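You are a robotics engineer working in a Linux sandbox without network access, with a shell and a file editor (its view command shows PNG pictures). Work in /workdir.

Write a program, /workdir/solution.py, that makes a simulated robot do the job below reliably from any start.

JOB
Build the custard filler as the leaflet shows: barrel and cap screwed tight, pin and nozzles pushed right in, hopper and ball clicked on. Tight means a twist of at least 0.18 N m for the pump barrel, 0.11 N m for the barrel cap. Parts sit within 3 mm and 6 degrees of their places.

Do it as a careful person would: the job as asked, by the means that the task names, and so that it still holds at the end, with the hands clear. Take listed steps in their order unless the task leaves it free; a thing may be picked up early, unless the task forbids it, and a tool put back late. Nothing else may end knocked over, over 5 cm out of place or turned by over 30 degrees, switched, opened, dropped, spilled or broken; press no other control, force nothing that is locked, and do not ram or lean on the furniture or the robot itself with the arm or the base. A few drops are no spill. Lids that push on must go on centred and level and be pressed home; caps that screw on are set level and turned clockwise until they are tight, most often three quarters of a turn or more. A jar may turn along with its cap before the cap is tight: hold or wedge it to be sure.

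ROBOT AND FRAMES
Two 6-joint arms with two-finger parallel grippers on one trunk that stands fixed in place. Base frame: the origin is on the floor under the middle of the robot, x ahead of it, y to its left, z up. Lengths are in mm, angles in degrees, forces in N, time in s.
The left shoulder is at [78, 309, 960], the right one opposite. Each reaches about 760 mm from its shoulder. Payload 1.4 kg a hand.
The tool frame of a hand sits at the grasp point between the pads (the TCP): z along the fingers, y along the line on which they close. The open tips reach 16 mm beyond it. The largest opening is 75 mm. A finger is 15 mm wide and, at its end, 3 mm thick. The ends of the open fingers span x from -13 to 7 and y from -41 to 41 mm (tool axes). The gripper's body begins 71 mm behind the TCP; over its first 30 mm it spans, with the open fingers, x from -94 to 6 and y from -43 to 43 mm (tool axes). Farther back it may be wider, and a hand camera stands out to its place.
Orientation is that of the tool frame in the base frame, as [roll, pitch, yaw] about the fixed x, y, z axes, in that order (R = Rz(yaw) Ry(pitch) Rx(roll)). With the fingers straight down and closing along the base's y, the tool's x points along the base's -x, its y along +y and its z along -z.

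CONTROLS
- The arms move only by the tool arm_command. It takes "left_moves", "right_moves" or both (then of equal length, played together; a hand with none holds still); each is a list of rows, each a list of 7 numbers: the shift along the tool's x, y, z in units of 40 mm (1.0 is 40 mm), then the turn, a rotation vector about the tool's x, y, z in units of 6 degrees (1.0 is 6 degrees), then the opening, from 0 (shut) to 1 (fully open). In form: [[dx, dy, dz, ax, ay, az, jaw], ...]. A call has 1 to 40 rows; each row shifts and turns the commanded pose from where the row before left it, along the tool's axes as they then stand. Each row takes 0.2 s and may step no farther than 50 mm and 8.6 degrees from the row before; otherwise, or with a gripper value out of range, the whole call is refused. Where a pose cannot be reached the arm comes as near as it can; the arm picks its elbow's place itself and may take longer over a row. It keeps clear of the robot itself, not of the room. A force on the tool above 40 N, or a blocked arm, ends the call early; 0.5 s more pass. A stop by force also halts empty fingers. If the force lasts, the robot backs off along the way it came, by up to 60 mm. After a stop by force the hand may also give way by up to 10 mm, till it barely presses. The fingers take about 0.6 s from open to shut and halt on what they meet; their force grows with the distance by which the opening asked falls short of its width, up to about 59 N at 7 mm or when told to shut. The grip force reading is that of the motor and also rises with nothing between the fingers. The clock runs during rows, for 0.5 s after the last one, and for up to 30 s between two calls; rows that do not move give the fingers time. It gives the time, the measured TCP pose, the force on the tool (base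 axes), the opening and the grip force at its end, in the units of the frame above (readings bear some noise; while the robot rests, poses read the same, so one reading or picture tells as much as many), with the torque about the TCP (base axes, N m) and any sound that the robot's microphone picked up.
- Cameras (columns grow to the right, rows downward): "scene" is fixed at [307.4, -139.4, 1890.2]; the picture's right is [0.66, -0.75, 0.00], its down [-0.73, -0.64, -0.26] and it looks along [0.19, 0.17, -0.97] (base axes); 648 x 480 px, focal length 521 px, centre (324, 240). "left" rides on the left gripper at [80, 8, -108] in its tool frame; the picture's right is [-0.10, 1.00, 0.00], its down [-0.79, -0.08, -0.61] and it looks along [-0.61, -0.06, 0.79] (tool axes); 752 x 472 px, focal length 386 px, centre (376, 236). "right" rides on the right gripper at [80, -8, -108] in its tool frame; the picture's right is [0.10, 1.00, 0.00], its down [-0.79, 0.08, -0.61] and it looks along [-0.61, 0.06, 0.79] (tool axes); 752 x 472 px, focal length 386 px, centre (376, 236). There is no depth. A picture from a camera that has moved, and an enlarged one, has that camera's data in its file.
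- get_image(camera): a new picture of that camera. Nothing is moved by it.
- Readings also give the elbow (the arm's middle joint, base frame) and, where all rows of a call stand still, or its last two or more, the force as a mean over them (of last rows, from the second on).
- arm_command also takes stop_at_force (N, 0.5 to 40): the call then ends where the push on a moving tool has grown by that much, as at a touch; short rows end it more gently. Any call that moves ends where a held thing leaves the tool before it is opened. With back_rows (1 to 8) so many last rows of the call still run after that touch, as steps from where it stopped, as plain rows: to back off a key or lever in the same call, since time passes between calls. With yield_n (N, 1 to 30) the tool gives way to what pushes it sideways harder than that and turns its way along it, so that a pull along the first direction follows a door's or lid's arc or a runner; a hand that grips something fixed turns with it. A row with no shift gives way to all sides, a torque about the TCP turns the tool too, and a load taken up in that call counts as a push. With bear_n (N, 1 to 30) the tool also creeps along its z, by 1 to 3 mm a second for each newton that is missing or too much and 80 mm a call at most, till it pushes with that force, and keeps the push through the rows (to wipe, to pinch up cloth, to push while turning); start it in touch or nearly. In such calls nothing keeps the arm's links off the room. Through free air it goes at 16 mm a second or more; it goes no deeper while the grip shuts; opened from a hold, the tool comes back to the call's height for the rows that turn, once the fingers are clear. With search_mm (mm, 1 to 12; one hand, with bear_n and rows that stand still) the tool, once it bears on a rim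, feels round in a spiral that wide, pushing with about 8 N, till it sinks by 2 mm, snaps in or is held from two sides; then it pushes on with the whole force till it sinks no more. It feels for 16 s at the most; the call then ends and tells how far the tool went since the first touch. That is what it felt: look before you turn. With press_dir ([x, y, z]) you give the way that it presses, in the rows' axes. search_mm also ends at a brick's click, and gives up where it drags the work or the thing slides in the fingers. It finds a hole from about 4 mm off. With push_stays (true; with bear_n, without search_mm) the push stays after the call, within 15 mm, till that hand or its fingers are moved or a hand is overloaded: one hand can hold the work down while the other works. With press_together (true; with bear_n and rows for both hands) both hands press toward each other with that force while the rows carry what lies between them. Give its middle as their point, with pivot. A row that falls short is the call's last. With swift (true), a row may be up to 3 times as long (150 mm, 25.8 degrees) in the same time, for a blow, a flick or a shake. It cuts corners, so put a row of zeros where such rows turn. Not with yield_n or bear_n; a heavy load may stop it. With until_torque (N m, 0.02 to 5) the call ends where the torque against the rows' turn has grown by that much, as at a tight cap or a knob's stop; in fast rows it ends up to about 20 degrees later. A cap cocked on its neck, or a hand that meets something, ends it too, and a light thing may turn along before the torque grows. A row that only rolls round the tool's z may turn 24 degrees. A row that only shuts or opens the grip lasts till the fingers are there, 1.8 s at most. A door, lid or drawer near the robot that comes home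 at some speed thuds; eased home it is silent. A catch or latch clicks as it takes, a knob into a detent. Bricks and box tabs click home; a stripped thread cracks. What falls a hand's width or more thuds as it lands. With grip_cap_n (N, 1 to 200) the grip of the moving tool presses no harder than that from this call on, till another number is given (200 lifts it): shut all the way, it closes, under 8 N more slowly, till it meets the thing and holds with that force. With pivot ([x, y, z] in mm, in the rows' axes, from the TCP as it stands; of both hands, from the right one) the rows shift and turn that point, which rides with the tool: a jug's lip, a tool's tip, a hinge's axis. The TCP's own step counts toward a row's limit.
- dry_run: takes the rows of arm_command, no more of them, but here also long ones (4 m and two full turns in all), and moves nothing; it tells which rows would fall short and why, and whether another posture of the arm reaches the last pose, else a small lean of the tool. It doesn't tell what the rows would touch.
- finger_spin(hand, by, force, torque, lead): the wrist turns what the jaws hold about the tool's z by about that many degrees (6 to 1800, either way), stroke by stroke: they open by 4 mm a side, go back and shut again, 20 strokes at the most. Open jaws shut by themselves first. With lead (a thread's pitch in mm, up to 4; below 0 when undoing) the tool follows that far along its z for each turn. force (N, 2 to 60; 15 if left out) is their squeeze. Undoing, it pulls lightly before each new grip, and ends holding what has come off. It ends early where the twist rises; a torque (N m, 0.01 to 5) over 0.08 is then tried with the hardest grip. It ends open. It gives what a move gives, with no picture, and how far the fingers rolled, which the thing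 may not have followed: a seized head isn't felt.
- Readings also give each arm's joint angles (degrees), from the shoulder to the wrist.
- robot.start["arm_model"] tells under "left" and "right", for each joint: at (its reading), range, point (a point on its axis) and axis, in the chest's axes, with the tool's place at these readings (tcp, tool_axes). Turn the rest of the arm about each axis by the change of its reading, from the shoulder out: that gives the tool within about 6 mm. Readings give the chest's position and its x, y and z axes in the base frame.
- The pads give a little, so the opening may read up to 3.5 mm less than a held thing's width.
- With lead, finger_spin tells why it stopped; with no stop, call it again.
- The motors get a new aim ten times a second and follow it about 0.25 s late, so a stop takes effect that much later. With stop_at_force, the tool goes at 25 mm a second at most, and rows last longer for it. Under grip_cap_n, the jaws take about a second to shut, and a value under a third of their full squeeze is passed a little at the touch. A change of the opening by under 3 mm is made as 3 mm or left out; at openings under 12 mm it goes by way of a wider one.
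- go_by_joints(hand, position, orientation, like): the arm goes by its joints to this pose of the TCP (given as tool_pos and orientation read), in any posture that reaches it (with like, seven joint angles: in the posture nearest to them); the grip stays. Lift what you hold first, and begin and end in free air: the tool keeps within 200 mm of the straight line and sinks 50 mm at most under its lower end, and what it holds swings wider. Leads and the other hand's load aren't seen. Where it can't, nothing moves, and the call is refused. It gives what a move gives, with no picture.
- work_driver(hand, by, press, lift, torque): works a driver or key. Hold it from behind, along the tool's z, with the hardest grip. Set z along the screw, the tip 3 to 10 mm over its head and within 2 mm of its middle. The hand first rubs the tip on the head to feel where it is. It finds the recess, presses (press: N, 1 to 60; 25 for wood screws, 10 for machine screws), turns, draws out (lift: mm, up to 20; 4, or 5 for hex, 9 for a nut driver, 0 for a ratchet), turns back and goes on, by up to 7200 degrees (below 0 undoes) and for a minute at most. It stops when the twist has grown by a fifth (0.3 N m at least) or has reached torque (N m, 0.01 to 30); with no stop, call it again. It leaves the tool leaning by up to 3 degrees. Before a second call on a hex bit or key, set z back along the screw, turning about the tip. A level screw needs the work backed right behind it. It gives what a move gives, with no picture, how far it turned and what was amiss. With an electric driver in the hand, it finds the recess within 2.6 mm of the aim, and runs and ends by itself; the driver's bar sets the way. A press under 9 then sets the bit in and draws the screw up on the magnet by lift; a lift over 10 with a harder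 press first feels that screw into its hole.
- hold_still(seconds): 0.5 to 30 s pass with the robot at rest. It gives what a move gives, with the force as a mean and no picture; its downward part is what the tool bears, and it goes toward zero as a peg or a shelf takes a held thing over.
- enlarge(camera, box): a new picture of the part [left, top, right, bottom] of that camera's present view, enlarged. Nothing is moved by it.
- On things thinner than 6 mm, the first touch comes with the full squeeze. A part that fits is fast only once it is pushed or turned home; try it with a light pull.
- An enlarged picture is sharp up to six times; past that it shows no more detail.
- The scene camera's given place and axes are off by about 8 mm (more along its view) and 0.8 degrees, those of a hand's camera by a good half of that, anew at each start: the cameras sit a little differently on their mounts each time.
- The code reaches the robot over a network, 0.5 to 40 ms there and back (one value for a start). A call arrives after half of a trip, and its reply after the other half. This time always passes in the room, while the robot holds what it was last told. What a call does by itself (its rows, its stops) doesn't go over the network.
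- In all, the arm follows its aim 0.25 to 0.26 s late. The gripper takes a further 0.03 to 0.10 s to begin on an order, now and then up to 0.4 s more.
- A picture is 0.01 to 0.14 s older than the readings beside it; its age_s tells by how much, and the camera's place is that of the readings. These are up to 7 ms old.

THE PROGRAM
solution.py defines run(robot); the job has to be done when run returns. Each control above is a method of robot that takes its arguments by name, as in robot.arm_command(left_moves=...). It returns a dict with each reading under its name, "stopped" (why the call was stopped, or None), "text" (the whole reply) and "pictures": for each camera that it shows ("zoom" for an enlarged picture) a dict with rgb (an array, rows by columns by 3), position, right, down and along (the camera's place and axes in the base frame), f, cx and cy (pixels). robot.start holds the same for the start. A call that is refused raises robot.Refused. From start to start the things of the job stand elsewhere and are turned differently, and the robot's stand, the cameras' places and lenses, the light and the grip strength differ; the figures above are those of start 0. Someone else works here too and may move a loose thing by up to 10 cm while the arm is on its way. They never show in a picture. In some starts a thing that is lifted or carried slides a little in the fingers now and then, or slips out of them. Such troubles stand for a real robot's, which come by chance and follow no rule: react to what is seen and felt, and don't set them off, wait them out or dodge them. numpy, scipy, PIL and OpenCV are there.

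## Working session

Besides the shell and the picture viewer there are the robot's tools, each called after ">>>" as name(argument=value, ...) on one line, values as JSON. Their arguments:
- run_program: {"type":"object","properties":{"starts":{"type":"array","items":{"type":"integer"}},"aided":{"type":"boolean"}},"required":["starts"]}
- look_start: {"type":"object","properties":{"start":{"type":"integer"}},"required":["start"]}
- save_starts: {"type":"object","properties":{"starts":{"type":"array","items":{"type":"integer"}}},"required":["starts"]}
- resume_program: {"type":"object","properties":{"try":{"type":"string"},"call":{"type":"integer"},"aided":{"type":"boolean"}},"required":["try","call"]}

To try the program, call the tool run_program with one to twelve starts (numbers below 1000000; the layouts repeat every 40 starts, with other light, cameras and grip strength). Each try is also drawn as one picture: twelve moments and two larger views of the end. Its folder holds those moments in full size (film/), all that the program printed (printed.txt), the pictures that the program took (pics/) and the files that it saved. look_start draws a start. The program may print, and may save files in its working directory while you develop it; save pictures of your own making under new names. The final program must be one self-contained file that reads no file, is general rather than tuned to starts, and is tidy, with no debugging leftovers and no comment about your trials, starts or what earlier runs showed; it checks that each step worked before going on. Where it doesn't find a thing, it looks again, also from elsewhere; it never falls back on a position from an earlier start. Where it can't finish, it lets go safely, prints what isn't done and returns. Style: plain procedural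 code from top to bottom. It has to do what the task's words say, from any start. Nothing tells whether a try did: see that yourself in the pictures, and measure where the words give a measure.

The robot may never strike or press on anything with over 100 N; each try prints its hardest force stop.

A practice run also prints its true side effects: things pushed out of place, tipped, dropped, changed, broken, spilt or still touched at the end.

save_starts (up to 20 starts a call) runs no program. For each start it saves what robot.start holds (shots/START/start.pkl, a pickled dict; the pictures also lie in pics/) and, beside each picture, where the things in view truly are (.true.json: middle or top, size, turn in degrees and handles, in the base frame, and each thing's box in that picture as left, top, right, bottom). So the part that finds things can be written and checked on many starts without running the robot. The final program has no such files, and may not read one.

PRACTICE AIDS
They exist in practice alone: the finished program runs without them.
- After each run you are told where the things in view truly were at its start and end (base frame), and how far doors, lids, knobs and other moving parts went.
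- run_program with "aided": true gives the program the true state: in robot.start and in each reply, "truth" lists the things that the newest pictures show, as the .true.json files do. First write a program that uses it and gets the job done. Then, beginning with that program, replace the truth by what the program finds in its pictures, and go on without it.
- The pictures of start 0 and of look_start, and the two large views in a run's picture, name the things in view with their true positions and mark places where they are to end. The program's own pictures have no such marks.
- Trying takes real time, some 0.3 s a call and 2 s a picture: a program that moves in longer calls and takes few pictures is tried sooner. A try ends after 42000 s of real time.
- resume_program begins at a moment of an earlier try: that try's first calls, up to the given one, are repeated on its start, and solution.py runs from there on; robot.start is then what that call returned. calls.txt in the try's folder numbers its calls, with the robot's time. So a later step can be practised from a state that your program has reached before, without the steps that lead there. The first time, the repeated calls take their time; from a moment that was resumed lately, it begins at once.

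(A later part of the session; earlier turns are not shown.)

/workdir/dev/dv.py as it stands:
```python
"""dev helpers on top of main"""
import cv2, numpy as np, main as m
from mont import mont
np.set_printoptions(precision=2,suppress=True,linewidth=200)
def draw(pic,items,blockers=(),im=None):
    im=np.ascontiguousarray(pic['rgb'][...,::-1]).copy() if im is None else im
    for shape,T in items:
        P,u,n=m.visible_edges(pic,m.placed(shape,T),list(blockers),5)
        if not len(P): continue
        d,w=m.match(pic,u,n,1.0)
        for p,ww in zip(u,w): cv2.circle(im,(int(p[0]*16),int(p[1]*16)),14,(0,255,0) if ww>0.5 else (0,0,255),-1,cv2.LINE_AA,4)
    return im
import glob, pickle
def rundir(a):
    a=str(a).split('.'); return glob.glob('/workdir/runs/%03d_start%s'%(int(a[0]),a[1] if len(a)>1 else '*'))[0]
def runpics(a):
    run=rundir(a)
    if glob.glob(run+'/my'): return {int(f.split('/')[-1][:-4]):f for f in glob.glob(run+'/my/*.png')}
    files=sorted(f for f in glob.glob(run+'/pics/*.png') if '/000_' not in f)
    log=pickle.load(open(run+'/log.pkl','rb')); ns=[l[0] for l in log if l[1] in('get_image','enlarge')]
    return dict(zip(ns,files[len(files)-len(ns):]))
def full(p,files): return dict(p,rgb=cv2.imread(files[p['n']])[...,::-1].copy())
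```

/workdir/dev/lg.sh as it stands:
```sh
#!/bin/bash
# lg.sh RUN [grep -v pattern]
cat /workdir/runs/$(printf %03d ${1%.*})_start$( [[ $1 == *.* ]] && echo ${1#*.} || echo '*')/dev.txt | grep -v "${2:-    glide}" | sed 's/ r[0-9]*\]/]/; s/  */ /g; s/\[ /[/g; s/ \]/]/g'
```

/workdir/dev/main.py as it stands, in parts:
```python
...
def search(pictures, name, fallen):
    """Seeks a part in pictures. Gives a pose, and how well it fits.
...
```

```bash
cd /workdir/dev; for s in 41 46 57; do ./lg.sh 68.$s | grep -A12 "grasp nozzle" | grep "grasp\|fit nozzle\|pick miss\|gap\|pinch" | cut -c1-120 | head -24; done; cat show.py
```

```text
[1072 1319s] grasp nozzle 1 right tilt 46 3.25 True
[1076 1325s] fit nozzle [1076] q 0.59 d [3.6 0.5 0.5 -0. -0. 0.1]
[1080 1329s] fit nozzle [1080] q 0.65 d [-0.8 0.8 0.5 -0. 0.3 -0.1]
[1082 1331s] pick miss [-0.6 0.4 -0.1 -0. -0.1 -0.2]
[1084 1333s] gap 18.3 for 19.8 [-1.6 0.2 -0.3 0.1 -0.3 -0.1]
[1087 1335s] fit nozzle [1087] q 0.16 d [0. 0. 0. -0. 0. -0.]
[1087 1335s] fit nozzle [1087] q 0.65 d [-0.8 0.3 -0.2 0. -0.2 0.1]
[1087 1335s] pinch nozzle 1 [0.3 0.6 0.7]
[1091 1341s] fit nozzle [1091] q 0.29 d [0. 0. 0. 0. 0. 0.]
[1091 1341s] fit nozzle [1091] q 0.61 d [0. 0.3 -0. -0. 0. 0.]
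[1137 1410s] grasp nozzle 2 right tilt 46 3.05 True
[1141 1415s] fit nozzle [1141] q 0.61 d [3.4 -0.6 1. -0. 0.1 0.9]
[1145 1419s] fit nozzle [1145] q 0.65 d [-0.9 0.9 0.8 -0. 0.1 -0.]
[1147 1421s] pick miss [0.2 1. -0.2 0.1 -0.3 0.1]
[1149 1423s] gap 18.5 for 19.8 [-0.4 0.6 -0.3 0.2 -0.3 -0.]
[1152 1425s] fit nozzle [1152] q 0.14 d [-0. 0. 0. 0. 0. 0.]
[1152 1425s] fit nozzle [1152] q 0.63 d [-0.8 0.3 0.1 -0.1 -0.1 -0.]
[1152 1425s] pinch nozzle 2 [0.3 -0.4 0.1]
[1156 1430s] fit nozzle [1156] q 0.28 d [0. 0. 0. -0. 0. -0.]
[1156 1430s] fit nozzle [1156] q 0.61 d [0.2 0.3 -0.4 0.1 -0. 0.1]
[1137 1336s] grasp nozzle 1 right tilt 46 3.26 True
[1141 1343s] fit nozzle [1141] q 0.59 d [5.8 0.4 0.2 -0. 0. 0.6]
[1145 1346s] fit nozzle [1145] q 0.65 d [0.1 0.6 0.2 -0. 0.3 -0.5]
[1147 1349s] pick miss [0.6 0. 1.2 -0.1 0.2 0.]
[1149 1350s] gap 18.5 for 19.8 [-0.9 0. 1.3 -0. -0. 0.]
[1152 1353s] fit nozzle [1152] q 0.18 d [0. -0. 0. 0. -0. 0.]
[1152 1353s] fit nozzle [1152] q 0.64 d [-0.6 0.2 -0.1 -0. -0. 0.]
[1152 1353s] pinch nozzle 1 [0.2 1.3 -0.7]
[1156 1358s] fit nozzle [1156] q 0.39 d [-0. -0. 0. -0. -0. -0.]
[1156 1358s] fit nozzle [1156] q 0.58 d [-0.2 0.3 0.3 0. -0.1 0.]
[1265 1505s] grasp nozzle 2 right tilt 46 3.15 True
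[1269 1511s] fit nozzle [1269] q 0.56 d [6.7 -0. 0.8 -0. 0.1 -0.8]
[1273 1515s] fit nozzle [1273] q 0.57 d [1.8 0.7 -0.6 0. -0. -0.5]
[1275 1517s] pick miss [-2.6 -0.1 0.9 0.2 -0.5 0.2]
[1277 1519s] gap 18.2 for 19.8 [-2.8 -0.1 0.8 0.2 -0.6 0.2]
[1280 1521s] fit nozzle [1280] q 0.21 d [0. 0. 0. 0. 0. 0.]
[1280 1521s] fit nozzle [1280] q 0.62 d [-0.1 0.2 -0.6 -0. 0.1 0.]
[1280 1521s] pinch nozzle 2 [0.2 3. 1.1]
[1284 1525s] fit nozzle [1284] q 0.45 d [0. 0. 0. -0. 0. -0.]
[1284 1525s] fit nozzle [1284] q 0.61 d [0.4 0.1 -0.6 -0. 0.1 0.]
[1181 1476s] grasp nozzle 1 right tilt 2 0.12 False
[1185 1490s] fit nozzle [1185] q 0.56 d [-0.8 6.1 1.8 -0.9 -0.8 0.2]
[1189 1494s] fit nozzle [1189] q 0.55 d [-0.6 -0.7 0.7 0.1 0.1 -0.2]
[1191 1496s] pick miss [-0.6 0.5 -0.3 0.1 -0. -0.2]
[1193 1498s] gap 18.6 for 19.8 [-0.7 -0.5 -0.3 0.8 0. 1.1]
[1196 1500s] fit nozzle [1196] q 0.39 d [0. 0. -0. -0. -0. 0.]
[1196 1500s] fit nozzle [1196] q 0.62 d [0.4 -0. -1.3 0. 1.2 -0.7]
[1196 1500s] pinch nozzle 1 [-0. 1.2 -1.1]
[1201 1507s] grasp nozzle 1 right tilt 34 0.36 True
[1205 1517s] fit nozzle [1205] q 0.56 d [2.4 -0.1 0.3 0.1 0.1 0.4]
[1209 1520s] fit nozzle [1209] q 0.54 d [0.7 0.2 0.7 -0. 0. -0.3]
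[1211 1523s] pick miss [-7.7 12.7 1.6 -3.5 -2. 0.9]
[1213 1524s] gap 0.0 for 19.8 [-14.6 13. 1.2 -3.9 -3.2 0.9]
[1216 1528s] grasp nozzle 1 right tilt 34 0.36 True
[1220 1535s] fit nozzle [1220] q 0.54 d [12.1 11.8 -0.6 0.3 0.3 10.5]
[1220 1535s] grasp nozzle 1 right tilt 34 0.36 True
[1224 1544s] fit nozzle [1224] q 0.61 d [-0.1 -1. -0.6 0.2 0.2 -0.1]
[1228 1547s] fit nozzle [1228] q 0.60 d [0.7 0.6 0.7 -0.1 -0.2 -0.1]
[1230 1550s] pick miss [-2.9 3.2 -4.3 -0.5 -0.1 1.]
[1232 1556s] gap 24.9 for 19.8 [-2.5 6.6 -5.9 -1. 0.2 2.7]
[1235 1559s] grasp nozzle 1 right tilt 34 0.36 True
[1239 1567s] fit nozzle [1239] q 0.57 d [-1. 2.6 -0.1 0.1 0.2 -6.]
[1243 1571s] fit nozzle [1243] q 0.57 d [1.1 0.4 0.2 -0.1 -0.1 -0.2]
[1245 1573s] pick miss [-3.4 3.6 -3.6 -0.7 -0.4 1.1]
"""show.py RUN COLS SCALE n1 n2 ... : pictures with the fits drawn"""
from dv import *
import sys,glob,pickle,os
run=rundir(sys.argv[1])
F=pickle.load(open(run+'/fits.pkl','rb')); ims=[]
files=sorted(f for f in glob.glob(run+'/pics/*.png') if '/000_' not in f)
log=pickle.load(open(run+'/log.pkl','rb')); ns=[l[0] for l in log if l[1] in('get_image','enlarge')]
files={n:run+'/my/%d.png'%n for n in ns}
for a in sys.argv[4:]:
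    n=int(a.rstrip('r')); im=cv2.imread(files[n]); last={}
    for pics,name,shape,guess,frame,spread,bl,at,q in F:
        for p in pics:
            if p['n']==n and name!='other': last[name,tuple((at[:3,3]/25).round())]=(dict(p,rgb=im[...,::-1].copy()),shape,at,bl)
    if not a.endswith('r'):
        for p,shape,at,bl in last.values(): im=draw(p,[(shape,at)],bl,im)
    if im.shape[1]==752: im=im[::-1,::-1].copy()
    cv2.putText(im,str(n),(4,20),0,0.7,(0,255,255),2); ims.append(im)
mont(ims,int(sys.argv[2]),'/workdir/view/m.png',float(sys.argv[3]))
```

```bash
cd /workdir/dev; python3 show.py 68.41 2 1 1076r 1080r 1087r 1141r
```

```text
(no output)
```

View /workdir/view/m.png

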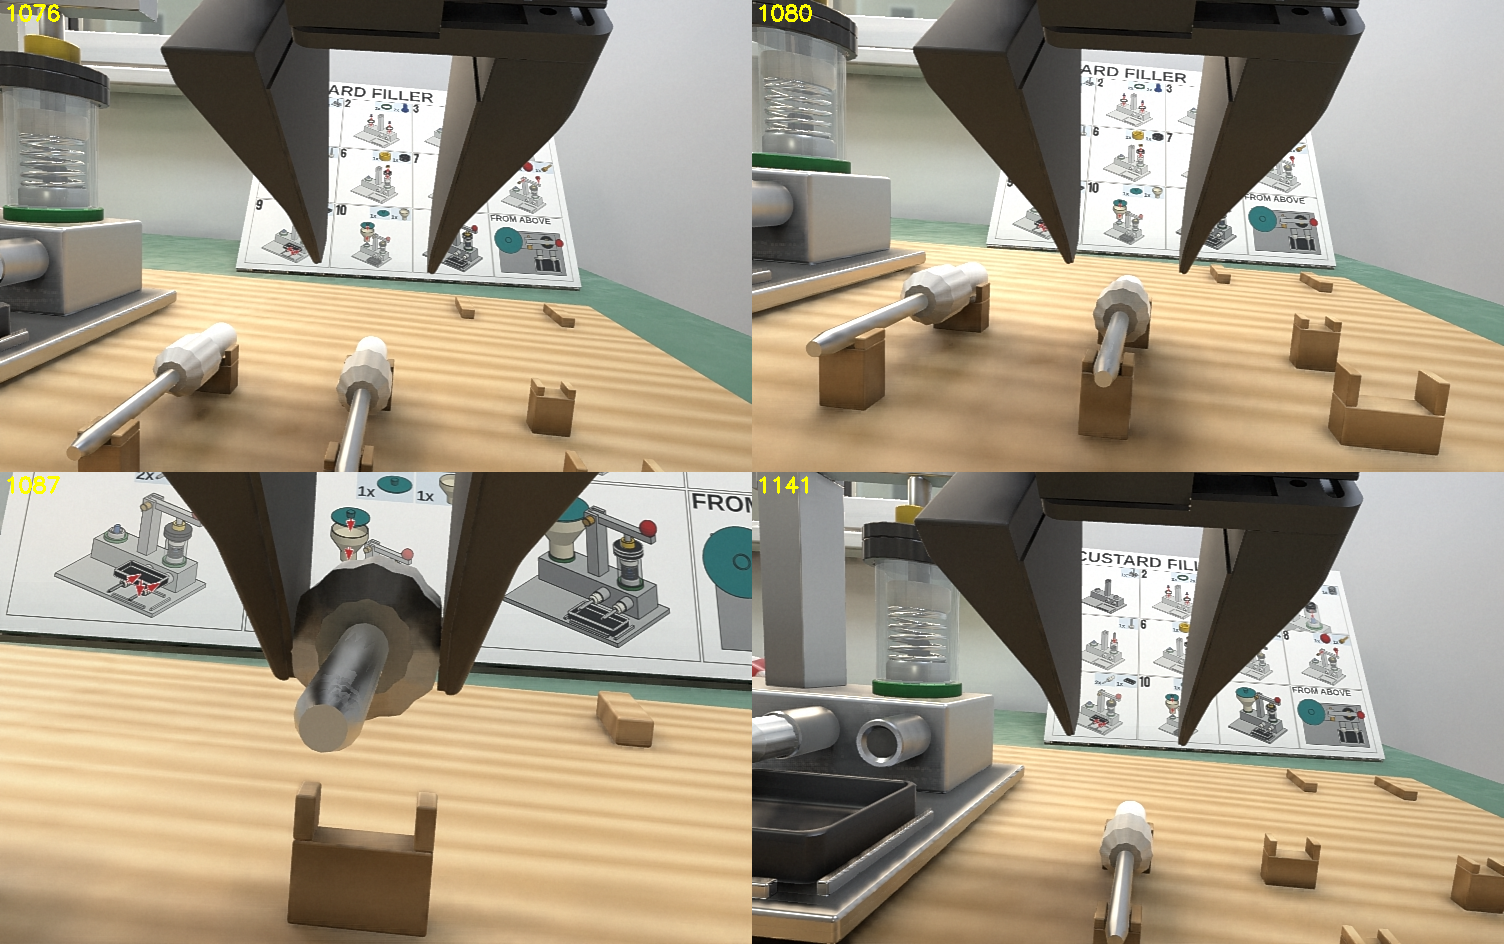

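```bash
cd /workdir/dev; ./lg.sh 68.57 "  fit" | sed -n '/grasp tray/,/pinch tray/p' | cut -c1-200 | head -40; echo; ./lg.sh 68.57 "  fit" | sed -n '/^\[1201 /,/^\[1232 /p' | cut -c1-200; cat ../runs/06[5-8]_start*/dev.txt | grep "pick miss" | sed 's/.*pick miss//; s/[][]//g' | awk '{d=sqrt($1*$1+$2*$2+$3*$3); n++; if(d>2)a++; if(d>3)b++; if(d>5)c++} END{print n,a,b,c}'
```

```text
[1093 1377s] grasp tray right tilt 26 3.02 True
[1099 1386s] glide [0.2 1.8 1.1 -2.9 1.2 0.7] err [-0.3 -0.06 0.24 -0.11 -0.15 0.03] aim-read [0.14 0.2 0.93 -0.59 0.44 0.45] L
[1102 1388s] glide [0.1 3.8 -0.2 -3. 1.5 2.] err [-0.03 0.03 0.72 -0.01 0.15 0.03] aim-read [0.14 0.26 -0.08 -0.55 0.66 0.46] 
[1103 1389s] pick miss [-8. 0.1 -0.4 0.1 -1. 0.]
[1105 1392s] gap 2.1 for 2.4 [-10.3 1. -0.9 0.1 -1.2 0.]
[1106 1393s] glide [0. -3.9 -1.5 5.4 0. 0.] err [-0.16 -0.41 0.56 0.07 0. -0.16] aim-read [0.06 -1.29 -0.24 0.67 -0.13 -0.01] 
[1108 1394s] pinch tray [0. 10.1 3.1]
[1113 1400s] grasp tray right tilt 26 3.09 True
[1119 1405s] glide [0.2 1.6 1.3 -3.1 1.2 0.6] err [-0.28 -0.01 0.32 -0.46 -0.11 -0.14] aim-read [0.16 0.22 1.12 -1. 0.4 0.3] L
[1122 1408s] glide [0.3 3.5 -0.2 -2.7 1.5 1.9] err [-0.22 0.18 0.9 0.06 0.07 0.11] aim-read [0.21 0.4 0.1 -0.7 0.53 0.54] 
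[1123 1409s] pick miss [-5.7 1.9 0.1 -0.1 -0.8 0.]
[1125 1411s] gap 2.1 for 2.4 [-6.7 2. -0.3 -0.1 -0.9 0.]
[1126 1413s] glide [0. -3.9 -1.4 5.4 0. 0.] err [-0.13 -0.35 0.52 -0.15 0. -0.14] aim-read [0.03 -1.24 -0.28 0.45 -0.22 0.01] 
[1128 1414s] pinch tray [-0.1 6.4 1.8]
[1133 1419s] grasp tray right tilt 26 3.09 True
[1139 1425s] glide [0.2 2. 0.3 -1.9 1.1 0.3] err [-0.26 -0.09 -0.04 0.18 0.04 -0.14] aim-read [0.17 0.13 0.93 -0.59 0.5 0.3] L
[1142 1427s] glide [0.1 3.6 -0.1 -3.3 1.6 2.1] err [-0.1 0.16 -0.11 0.01 -0.15 -0.07] aim-read [0.04 0.34 0.04 -0.66 0.32 0.36] 
[1143 1428s] pick miss [-1.3 0.3 -1.5 0.1 -0.1 -0.]
[1145 1431s] gap 2.1 for 2.4 [-2.5 0.2 -2.2 0.4 -0.3 -0.2]
[1146 1432s] glide [0. -4. -1.4 5.4 0. 0.] err [-0.17 -0.42 0.69 -0.28 0. -0.13] aim-read [0.05 -1.31 -0.11 0.32 -0.08 0.02] 
[1148 1433s] pinch tray [-0.1 2.9 0.5]

[1201 1507s] glide [0. -5.1 -1.8 6.9 0. 0.] err [-0.09 -0.38 0.49 0.2 0. -0.11] aim-read [0.1 -1.26 -0.32 0.8 -0.01 0.16] 
[1201 1507s] grasp nozzle 1 right tilt 34 0.36 True
[1207 1520s] glide [0. 2.2 0.6 -2.5 0.9 0.2] err [-0.21 -0.29 -0.05 0.35 0.03 -0.64] aim-read [-0.33 -0.16 0.62 0.06 0.64 0.03] L
[1210 1522s] glide [-0.1 3. 0.9 -4.4 0. -0.1] err [-0.64 0.99 -0.24 -0.99 0.34 -1.21] aim-read [-0.32 0.98 0.43 -1.1 0.48 -0.87] 
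[1211 1523s] pick miss [-7.7 12.7 1.6 -3.5 -2. 0.9]
[1213 1524s] gap 0.0 for 19.8 [-14.6 13. 1.2 -3.9 -3.2 0.9]
[1216 1528s] glide [0. -7.3 -1.6 8.9 0. 0.] err [-0.32 -0.49 0.59 0.24 0.01 -0.6] aim-read [-0.09 -1.37 -0.21 0.84 -0.05 -0.32] 
[1216 1528s] grasp nozzle 1 right tilt 34 0.36 True
[1220 1535s] grasp nozzle 1 right tilt 34 0.36 True
[1226 1546s] glide [-0. 2.4 0.9 -3.7 0.9 0.2] err [-0.04 -0.39 -0.13 0.25 0.03 -0.35] aim-read [0.01 -0.4 0.54 0.14 0.66 0.33] L
[1229 1548s] glide [0. 3.4 1.3 -5.2 -0.1 -0.1] err [-0.16 0.41 0.21 -0.89 -0.1 -0.13] aim-read [-0.08 0.2 0.81 -0.87 -0.05 -0.26] 
[1230 1550s] pick miss [-2.9 3.2 -4.3 -0.5 -0.1 1.]
[1232 1556s] gap 24.9 for 19.8 [-2.5 6.6 -5.9 -1. 0.2 2.7]
488 263 145 50
```

```bash
cd /workdir/dev; cat > t39.py <<'E'
import re,glob,numpy as np
np.set_printoptions(suppress=True,linewidth=200,precision=2)
num=lambda s:np.array(s.split(),float)
R=[]
for d in sorted(glob.glob('/workdir/runs/06[0-9]_start*')+glob.glob('/workdir/runs/07*_start*')):
    try: L=[l for l in open(d+'/dev.txt') if '  fit' not in l]
    except Exception: continue
    name=None
    for i,l in enumerate(L):
        g=re.search(r'grasp (\w+)',l)
        if g: name=g[1]
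        if 'pick miss' in l and 'glide' in L[i-1] and L[i-2].rstrip().endswith('L'):
            a=[num(x) for x in re.findall(r'\[([-\d. ]+)\]',L[i-1].split('glide')[1])]; s=[num(x) for x in re.findall(r'\[([-\d. ]+)\]',L[i-2].split('glide')[1])]
            m=num(re.findall(r'\[([-\d. ]+)\]',l.split('miss')[1])[0]); R.append((d[14:],l.split()[0],name,a,s,m))
M=np.array([r[5] for r in R]); D=np.linalg.norm(M[:,:3],axis=1); print(len(R),[(t,int((D>t).sum())) for t in (2,3,4,5,7)])
rev=np.array([(np.sign(r[3][0])!=np.sign(r[4][0]))&(np.abs(r[3][0])>0.12) for r in R]); E=np.array([r[3][1] for r in R]); 
for j in range(6): print(j,'reversals',rev[:,j].sum(),'rms err rev %.2f else %.2f'%(np.sqrt((E[rev[:,j],j]**2).mean()),np.sqrt((E[~rev[:,j],j]**2).mean())))
for r,d in zip(R,D):
    if d>4: print(r[0],r[1],r[2],r[5][:3],'settle',r[4][0],'move',r[3][0],'err',r[3][1])
E
python3 t39.py
```

```text
316 [(2, 118), (3, 58), (4, 41), (5, 29), (7, 17)]
0 reversals 57 rms err rev 0.17 else 0.13
1 reversals 20 rms err rev 0.30 else 0.20
2 reversals 30 rms err rev 0.94 else 0.29
3 reversals 2 rms err rev 0.25 else 0.38
4 reversals 78 rms err rev 0.23 else 0.13
5 reversals 64 rms err rev 0.20 else 0.17
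061_start12 [616 spring [ 4.6 -0.5  0.5] settle [ 0.4  1.6 -0.1 -1.6  0.6  0.6] move [ 0.   2.7  1.2 -3.6  0.   0. ] err [ 0.02  0.15 -0.84  0.3   0.04  0.05]
061_start4 [147 ring [4.7 0.1 1. ] settle [ 0.3  0.3  0.7 -2.3  0.8  0.7] move [-0.2  2.6  0.9 -4.1 -0.1 -0. ] err [-0.08 -0.4   0.29 -0.75 -0.07 -0.04]
061_start7 [236 cone [ 5.1 -3.5 -0.8] settle [ 0.3  1.8 -0.2 -3.2  0.7  0.8] move [-0.5  4.4  2.  -5.2 -0.5 -0.3] err [ 0.05  0.15 -0.77 -0.16  0.21  0.28]
061_start7 [274 cone [3.9 1.9 1.1] settle [ 0.6  0.9  0.4 -2.7  1.1  0.9] move [-0.1  3.2  0.5 -3.8 -0.4 -0.1] err [-0.06 -0.26 -0.08 -0.29  0.32 -0.02]
061_start7 [335 barrel [8.8 0.4 0.1] settle [ 0.4  0.5  0.3 -2.2  0.7  1. ] move [ 0.   2.2  0.9 -3.6 -0.4  0. ] err [-0.04 -0.06 -0.77 -0.42  0.02  0.04]
061_start7 [514 spring [6.7 0.8 2.7] settle [ 0.3  1.   0.7 -2.9  0.8  1.1] move [-0.2  3.1  0.7 -3.   0.2  0.2] err [-0.03 -0.51 -0.2  -0.41 -0.06 -0.21]
064_start11 [290 barrel [ 5.2  0.1 -0.6] settle [ 0.4  2.1  0.3 -2.8  0.7  0.8] move [-0.4  3.   0.5 -3.8 -0.5 -0.1] err [-0.22  0.16 -0.7  -0.19  0.    0.03]
064_start13 [130 nozzle [-3.3 -2.6 -3.4] settle [ 0.7  2.9  0.8 -3.7  1.1  1. ] move [ 0.   4.2  0.3 -4.8  0.2  0.5] err [ 0.04  0.33 -0.02 -0.26  0.04 -0.02]
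064_start13 [829 piston [-9.5  2.6 -3.1] settle [ 0.8  2.3  0.6 -3.1  1.2  0.8] move [ 0.1  3.6  0.8 -5.4  0.1  0.2] err [ 0.11  0.75 -0.05 -0.19  0.06 -0.08]
064_start9 [137 spring [ 1.8 -3.8  0.7] settle [ 0.6  1.7  1.  -2.3  0.9  0.8] move [-0.2  2.1  0.6 -2.6 -0.1  0.3] err [ 0.39  0.    0.1  -0.02 -0.13 -0.03]
064_start9 [517 handle [-8.5 -0.5 -3.2] settle [ 0.6  1.5  1.  -2.1  0.9  0.8] move [-0.1  2.5  0.8 -3.6 -0.2  0.4] err [ 0.01  0.55  0.15 -0.52  0.29  0.27]
065_start14 [291 cone [8.  1.  1.6] settle [ 0.5  1.5  0.3 -1.4  0.6  0.7] move [-0.   2.   0.6 -2.3 -0.   0.2] err [-0.04  0.33 -0.59  0.24 -0.05 -0.13]
065_start14 [668 cap [-8.8  1.2 -1.4] settle [ 0.6  0.9  1.8 -1.   0.7  0.9] move [-0.   1.6 -0.4 -0.8 -0.3  0. ] err [-0.05 -0.25  0.91  0.03 -0.15  0.15]
065_start15 [889 pin [5.2 1.  0.4] settle [-0.   2.2  0.9 -2.6  0.3  0.8] move [ 0.1  3.9  1.  -4.2 -0.  -0.1] err [-0.11  0.3  -0.42  0.58 -0.02 -0.21]
065_start15 [992 pin [3.1 0.2 3.3] settle [ 0.3 -0.2  1.7 -1.8  0.8  0.5] move [ 0.   1.9  0.5 -1.1  0.2  0.9] err [ 0.04  0.42 -0.23  0.2   0.13  0.26]
065_start15 [1130 pin [3.1 0.8 3.1] settle [ 0.3 -0.2  3.6 -3.1  0.7  0.9] move [ 0.   1.3  2.4 -2.4  0.5  0.8] err [ 0.03 -0.2   0.29 -0.06 -0.02 -0.09]
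065_start15 [1268 pin [ 4.8 -1.   3.7] settle [ 0.3 -0.6  2.  -2.   0.9  1. ] move [ 0.2  0.7  2.2 -2.2  0.9  1.4] err [-0.17 -0.54  0.14  0.01  0.03  0.08]
065_start16 [86 ring [3.4 2.2 0.8] settle [ 0.3  1.8  0.8 -2.8  0.8  0.5] move [ 0.3  2.8  0.7 -3.6  0.7  0.2] err [-0.04  0.13 -0.29  0.02  0.    0.17]
065_start16 [933 pin [ 0.3  4.1 -0.8] settle [ 0.1  2.1  0.9 -2.4  0.6  0.4] move [ 0.1  2.2  3.8 -7.8 -0.1 -0. ] err [-0.63  0.09 -0.12  0.18 -0.06 -0.04]
065_start18 [1116 pin [ 4.2 -0.2  4.2] settle [ 0.4 -0.2  2.8 -2.6  0.8  0.8] move [ 0.2  0.6  3.2 -3.2  0.2  0.6] err [ 0.18  0.37 -0.58  0.6   0.05  0.16]
066_start55 [815 pin [ 6.   2.5 -0.6] settle [-0.1  2.5 -0.2 -3.   0.3  0.9] move [ 0.   3.6  2.  -4.1 -0.3  0.1] err [-0.5   0.3  -1.54  0.6  -0.35 -0.16]
066_start55 [830 pin [ 8.8  1.1 -0.6] settle [-0.2  2.6 -0.3 -3.  -0.1  0.6] move [ 0.   3.8  2.  -4.1 -0.2 -0.1] err [-0.2   0.27 -1.52  0.14 -0.16 -0.35]
066_start55 [845 pin [8.1 1.1 0.5] settle [-0.4  2.3 -0.2 -3.4 -0.2  0.4] move [-0.2  3.4  2.5 -4.8 -0.1 -0.1] err [-0.16  0.3  -1.24 -0.09 -0.08 -0.28]
066_start55 [860 pin [ 5.6 -0.1 -0.6] settle [-0.2  2.2 -0.  -3.1 -0.   0.7] move [-0.1  3.3  1.2 -5.3 -0.1 -0.3] err [-0.12  0.1  -0.9  -0.28 -0.32 -0.26]
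066_start55 [875 pin [ 7.4  1.  -0.6] settle [-0.3  2.2 -0.  -2.9  0.3  0.6] move [-0.2  3.3  1.7 -5.4 -0.6 -0.3] err [-0.15  0.18 -1.26  0.11 -0.38 -0.18]
066_start55 [890 pin [ 7.8  0.1 -0.5] settle [-0.4  2.4 -0.4 -3.1  0.   0.5] move [-0.1  3.5  2.5 -4.8 -0.  -0.2] err [-0.13  0.29 -1.41  0.2  -0.53 -0.23]
066_start55 [905 pin [ 7.4  0.8 -0.7] settle [-0.1  2.1 -0.1 -3.   0.3  0.8] move [-0.2  3.5  1.3 -5.3 -0.4 -0.1] err [-0.17  0.34 -1.25 -0.16 -0.45 -0.13]
066_start55 [923 pin [-4.9 -0.5 -0.2] settle [ 0.5  1.8  1.  -1.2  0.7  0.8] move [ 0.   3.  -0.7 -3.2  0.5  0.4] err [ 0.05 -0.22  0.25  1.08  0.1   0.42]
066_start55 [938 pin [ 5.4  0.5 -0.5] settle [ 0.6  2.3 -0.2 -2.1  0.9  0.9] move [ 0.2  3.4  1.3 -3.8  0.3  0.3] err [-0.14 -0.04 -0.97  0.5   0.01 -0.08]
066_start55 [953 pin [ 4.3  0.1 -0. ] settle [ 0.4  2.2 -0.  -2.6  0.7  0.8] move [ 0.1  3.3  1.5 -5.3  0.   0.1] err [-0.01 -0.03 -0.95  0.36 -0.01  0.06]
066_start55 [968 pin [ 9.5 -0.3  0. ] settle [ 0.3  2.6 -0.2 -2.7  0.6  0.8] move [-0.1  3.5  1.4 -3.9 -0.   0. ] err [-0.15  0.26 -1.23  0.44 -0.02  0.05]
066_start55 [983 pin [ 4.5  0.7 -0.5] settle [ 0.5  2.3  0.2 -3.1  0.8  0.9] move [ 0.3  3.5  0.5 -5.   0.4  0.5] err [-0.09  0.08 -0.83  0.22 -0.02 -0.12]
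066_start55 [998 pin [ 7.4  0.8 -0. ] settle [ 0.6  2.2 -0.2 -2.3  0.9  1.1] move [-0.1  3.4  1.5 -4.1 -0.2 -0. ] err [-0.11  0.14 -1.18  0.79 -0.09 -0.03]
066_start55 [1013 pin [ 7.4 -0.2 -0.8] settle [ 0.5  2.5 -0.1 -2.4  0.7  0.9] move [ 0.1  3.4  1.5 -5.2 -0.1  0. ] err [ 0.08  0.01 -0.87  0.27 -0.05  0.05]
068_start57 [173 ring [-4.6 -0.3 -0.1] settle [ 0.5  1.8  0.3 -1.6  0.6  0.8] move [-0.3  2.4 -0.2 -1.9 -0.6 -0. ] err [ 0.12  0.14 -0.08 -0.35  0.03  0.02]
068_start57 [1103 tray [-8.   0.1 -0.4] settle [ 0.2  1.8  1.1 -2.9  1.2  0.7] move [ 0.1  3.8 -0.2 -3.   1.5  2. ] err [-0.03  0.03  0.72 -0.01  0.15  0.03]
068_start57 [1123 tray [-5.7  1.9  0.1] settle [ 0.2  1.6  1.3 -3.1  1.2  0.6] move [ 0.3  3.5 -0.2 -2.7  1.5  1.9] err [-0.22  0.18  0.9   0.06  0.07  0.11]
068_start57 [1211 nozzle [-7.7 12.7  1.6] settle [ 0.   2.2  0.6 -2.5  0.9  0.2] move [-0.1  3.   0.9 -4.4  0.  -0.1] err [-0.64  0.99 -0.24 -0.99  0.34 -1.21]
068_start57 [1230 nozzle [-2.9  3.2 -4.3] settle [-0.   2.4  0.9 -3.7  0.9  0.2] move [ 0.   3.4  1.3 -5.2 -0.1 -0.1] err [-0.16  0.41  0.21 -0.89 -0.1  -0.13]
068_start57 [1245 nozzle [-3.4  3.6 -3.6] settle [ 0.   3.   0.7 -3.7  0.8  0.4] move [ 0.2  4.3  1.3 -6.1  0.1  0.2] err [-0.47  0.58  0.08 -0.61 -0.13 -0.56]
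068_start57 [1260 nozzle [-7.1  8.3 -2.5] settle [ 0.1  2.4  0.9 -3.1  1.1  0.6] move [ 0.1  3.4  0.8 -4.6 -0.3 -0.2] err [-0.5   0.73  0.19 -0.9   0.9  -0.19]
```

```bash
cd /workdir/dev; cat > t40.py <<'E'
import re,glob,numpy as np
np.set_printoptions(suppress=True,linewidth=200,precision=2)
num=lambda s:np.array(s.split(),float)
for d in sorted(glob.glob('/workdir/runs/06[4-9]_start*')):
    try: L=[l for l in open(d+'/dev.txt') if '  fit' not in l]
    except Exception: continue
    R={'left':[],'right':[]}; hand=None
    for i,l in enumerate(L[:-3]):
        g=re.search(r'grasp .*(left|right)',l)
        if g: hand=g[1]
        if hand and 'pick miss' in l and 'glide' in L[i-1] and L[i-2].rstrip().endswith('L') and 'glide' in L[i+2]:
            a,b=([num(x) for x in re.findall(r'\[([-\d. ]+)\]',L[k].split('glide')[1])] for k in (i-1,i+2))
            ok=(a[0]*b[0]<0)&(np.abs(a[0]-a[1])>0.4)&(np.abs(b[0]-b[1])>0.4)
            R[hand].append(np.where(ok,[(a[2]+b[2])/2,(a[2]-b[2])/2*np.sign(a[0])],np.nan))
    for h,r in R.items():
        if len(r)>4:
            r=np.array(r)[:,:,1:4]; print(d[14:],h,len(r),'centre',np.nanmean(r[:,0],0),'+-',np.nanstd(r[:,0],0),'half',np.nanmean(r[:,1],0),'+-',np.nanstd(r[:,1],0))
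E
python3 t40.py 2>/dev/null
```

```text
064_start11 left 5 centre [-0.07 -0.33  0.2 ] +- [0.19 0.19 0.15] half [0.82 0.39 0.31] +- [0.14 0.16 0.12]
064_start13 left 9 centre [-0.14 -0.08 -0.12] +- [0.12 0.12 0.22] half [0.79 0.48 0.32] +- [0.18 0.13 0.23]
064_start13 right 15 centre [-0.05 -0.11 -0.12] +- [0.12 0.13 0.21] half [0.92 0.54 0.48] +- [0.12 0.13 0.18]
064_start8 left 9 centre [-0.32 -0.08  0.1 ] +- [0.12 0.17 0.2 ] half [0.73 0.52 0.51] +- [0.12 0.06 0.17]
064_start9 left 12 centre [-0.22 -0.05 -0.15] +- [0.13 0.18 0.19] half [0.88 0.54 0.51] +- [0.18 0.18 0.19]
064_start9 right 10 centre [-0.25  0.25 -0.4 ] +- [0.2  0.14 0.21] half [0.99 0.32 0.38] +- [0.19 0.16 0.18]
065_start14 left 5 centre [-0.06 -0.16 -0.19] +- [0.14 0.23 0.55] half [0.77 0.41 0.31] +- [0.19 0.1  0.14]
065_start14 right 7 centre [-0.19  0.07 -0.29] +- [0.25 0.46 0.36] half [1.05 0.35 0.41] +- [0.17 0.25 0.38]
065_start15 left 27 centre [-0.16 -0.26  0.  ] +- [0.2  0.37 0.3 ] half [0.86 0.59 0.47] +- [0.17 0.28 0.24]
065_start15 right 6 centre [ 0.22  0.31 -0.7 ] +- [0.34 0.28 0.46] half [0.9  0.28 0.17] +- [0.23 0.24 0.17]
065_start16 left 10 centre [-0.14 -0.09 -0.23] +- [0.14 0.11 0.19] half [0.77 0.52 0.39] +- [0.15 0.2  0.17]
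065_start16 right 9 centre [-0.11 -0.91  0.43] +- [0.31 0.   0.3 ] half [0.85 0.21 0.46] +- [0.22 0.   0.12]
065_start18 left 9 centre [-0.12 -0.39  0.23] +- [0.11 0.33 0.34] half [0.76 0.64 0.6 ] +- [0.12 0.17 0.19]
065_start18 right 5 centre [-0.01  0.11 -0.44] +- [0.25 0.06 0.16] half [0.89 0.54 0.43] +- [0.12 0.1  0.26]
066_start55 left 9 centre [-0.06 -0.12 -0.22] +- [0.1  0.29 0.31] half [0.86 0.47 0.36] +- [0.17 0.12 0.25]
066_start55 right 28 centre [ 0.03  0.2  -0.65] +- [0.2  0.45 0.74] half [0.75 0.4  0.46] +- [0.19 0.16 0.18]
066_start58 left 9 centre [-0.17 -0.04 -0.37] +- [0.2  0.11 0.15] half [0.89 0.44 0.41] +- [0.27 0.14 0.22]
066_start58 right 8 centre [-0.11 -0.37  0.14] +- [0.07 0.2  0.2 ] half [0.88 0.6  0.4 ] +- [0.22 0.13 0.15]
068_start41 left 9 centre [-0.26  0.01 -0.05] +- [0.17 0.22 0.21] half [0.88 0.53 0.4 ] +- [0.19 0.17 0.26]
068_start41 right 8 centre [-0.2  -0.24 -0.  ] +- [0.1  0.18 0.3 ] half [0.92 0.53 0.34] +- [0.21 0.18 0.24]
068_start44 right 13 centre [-0.28  0.12 -0.19] +- [0.25 0.42 0.33] half [0.99 0.52 0.5 ] +- [0.2  0.15 0.14]
068_start46 left 10 centre [-0.17 -0.1  -0.12] +- [0.11 0.14 0.25] half [0.79 0.48 0.58] +- [0.18 0.16 0.22]
068_start46 right 8 centre [-0.13 -0.2  -0.13] +- [0.15 0.39 0.3 ] half [0.93 0.7  0.65] +- [0.09 0.07 0.21]
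068_start57 right 23 centre [-0.17 -0.04  0.01] +- [0.26 0.27 0.19] half [0.83 0.53 0.59] +- [0.21 0.16 0.19]
```

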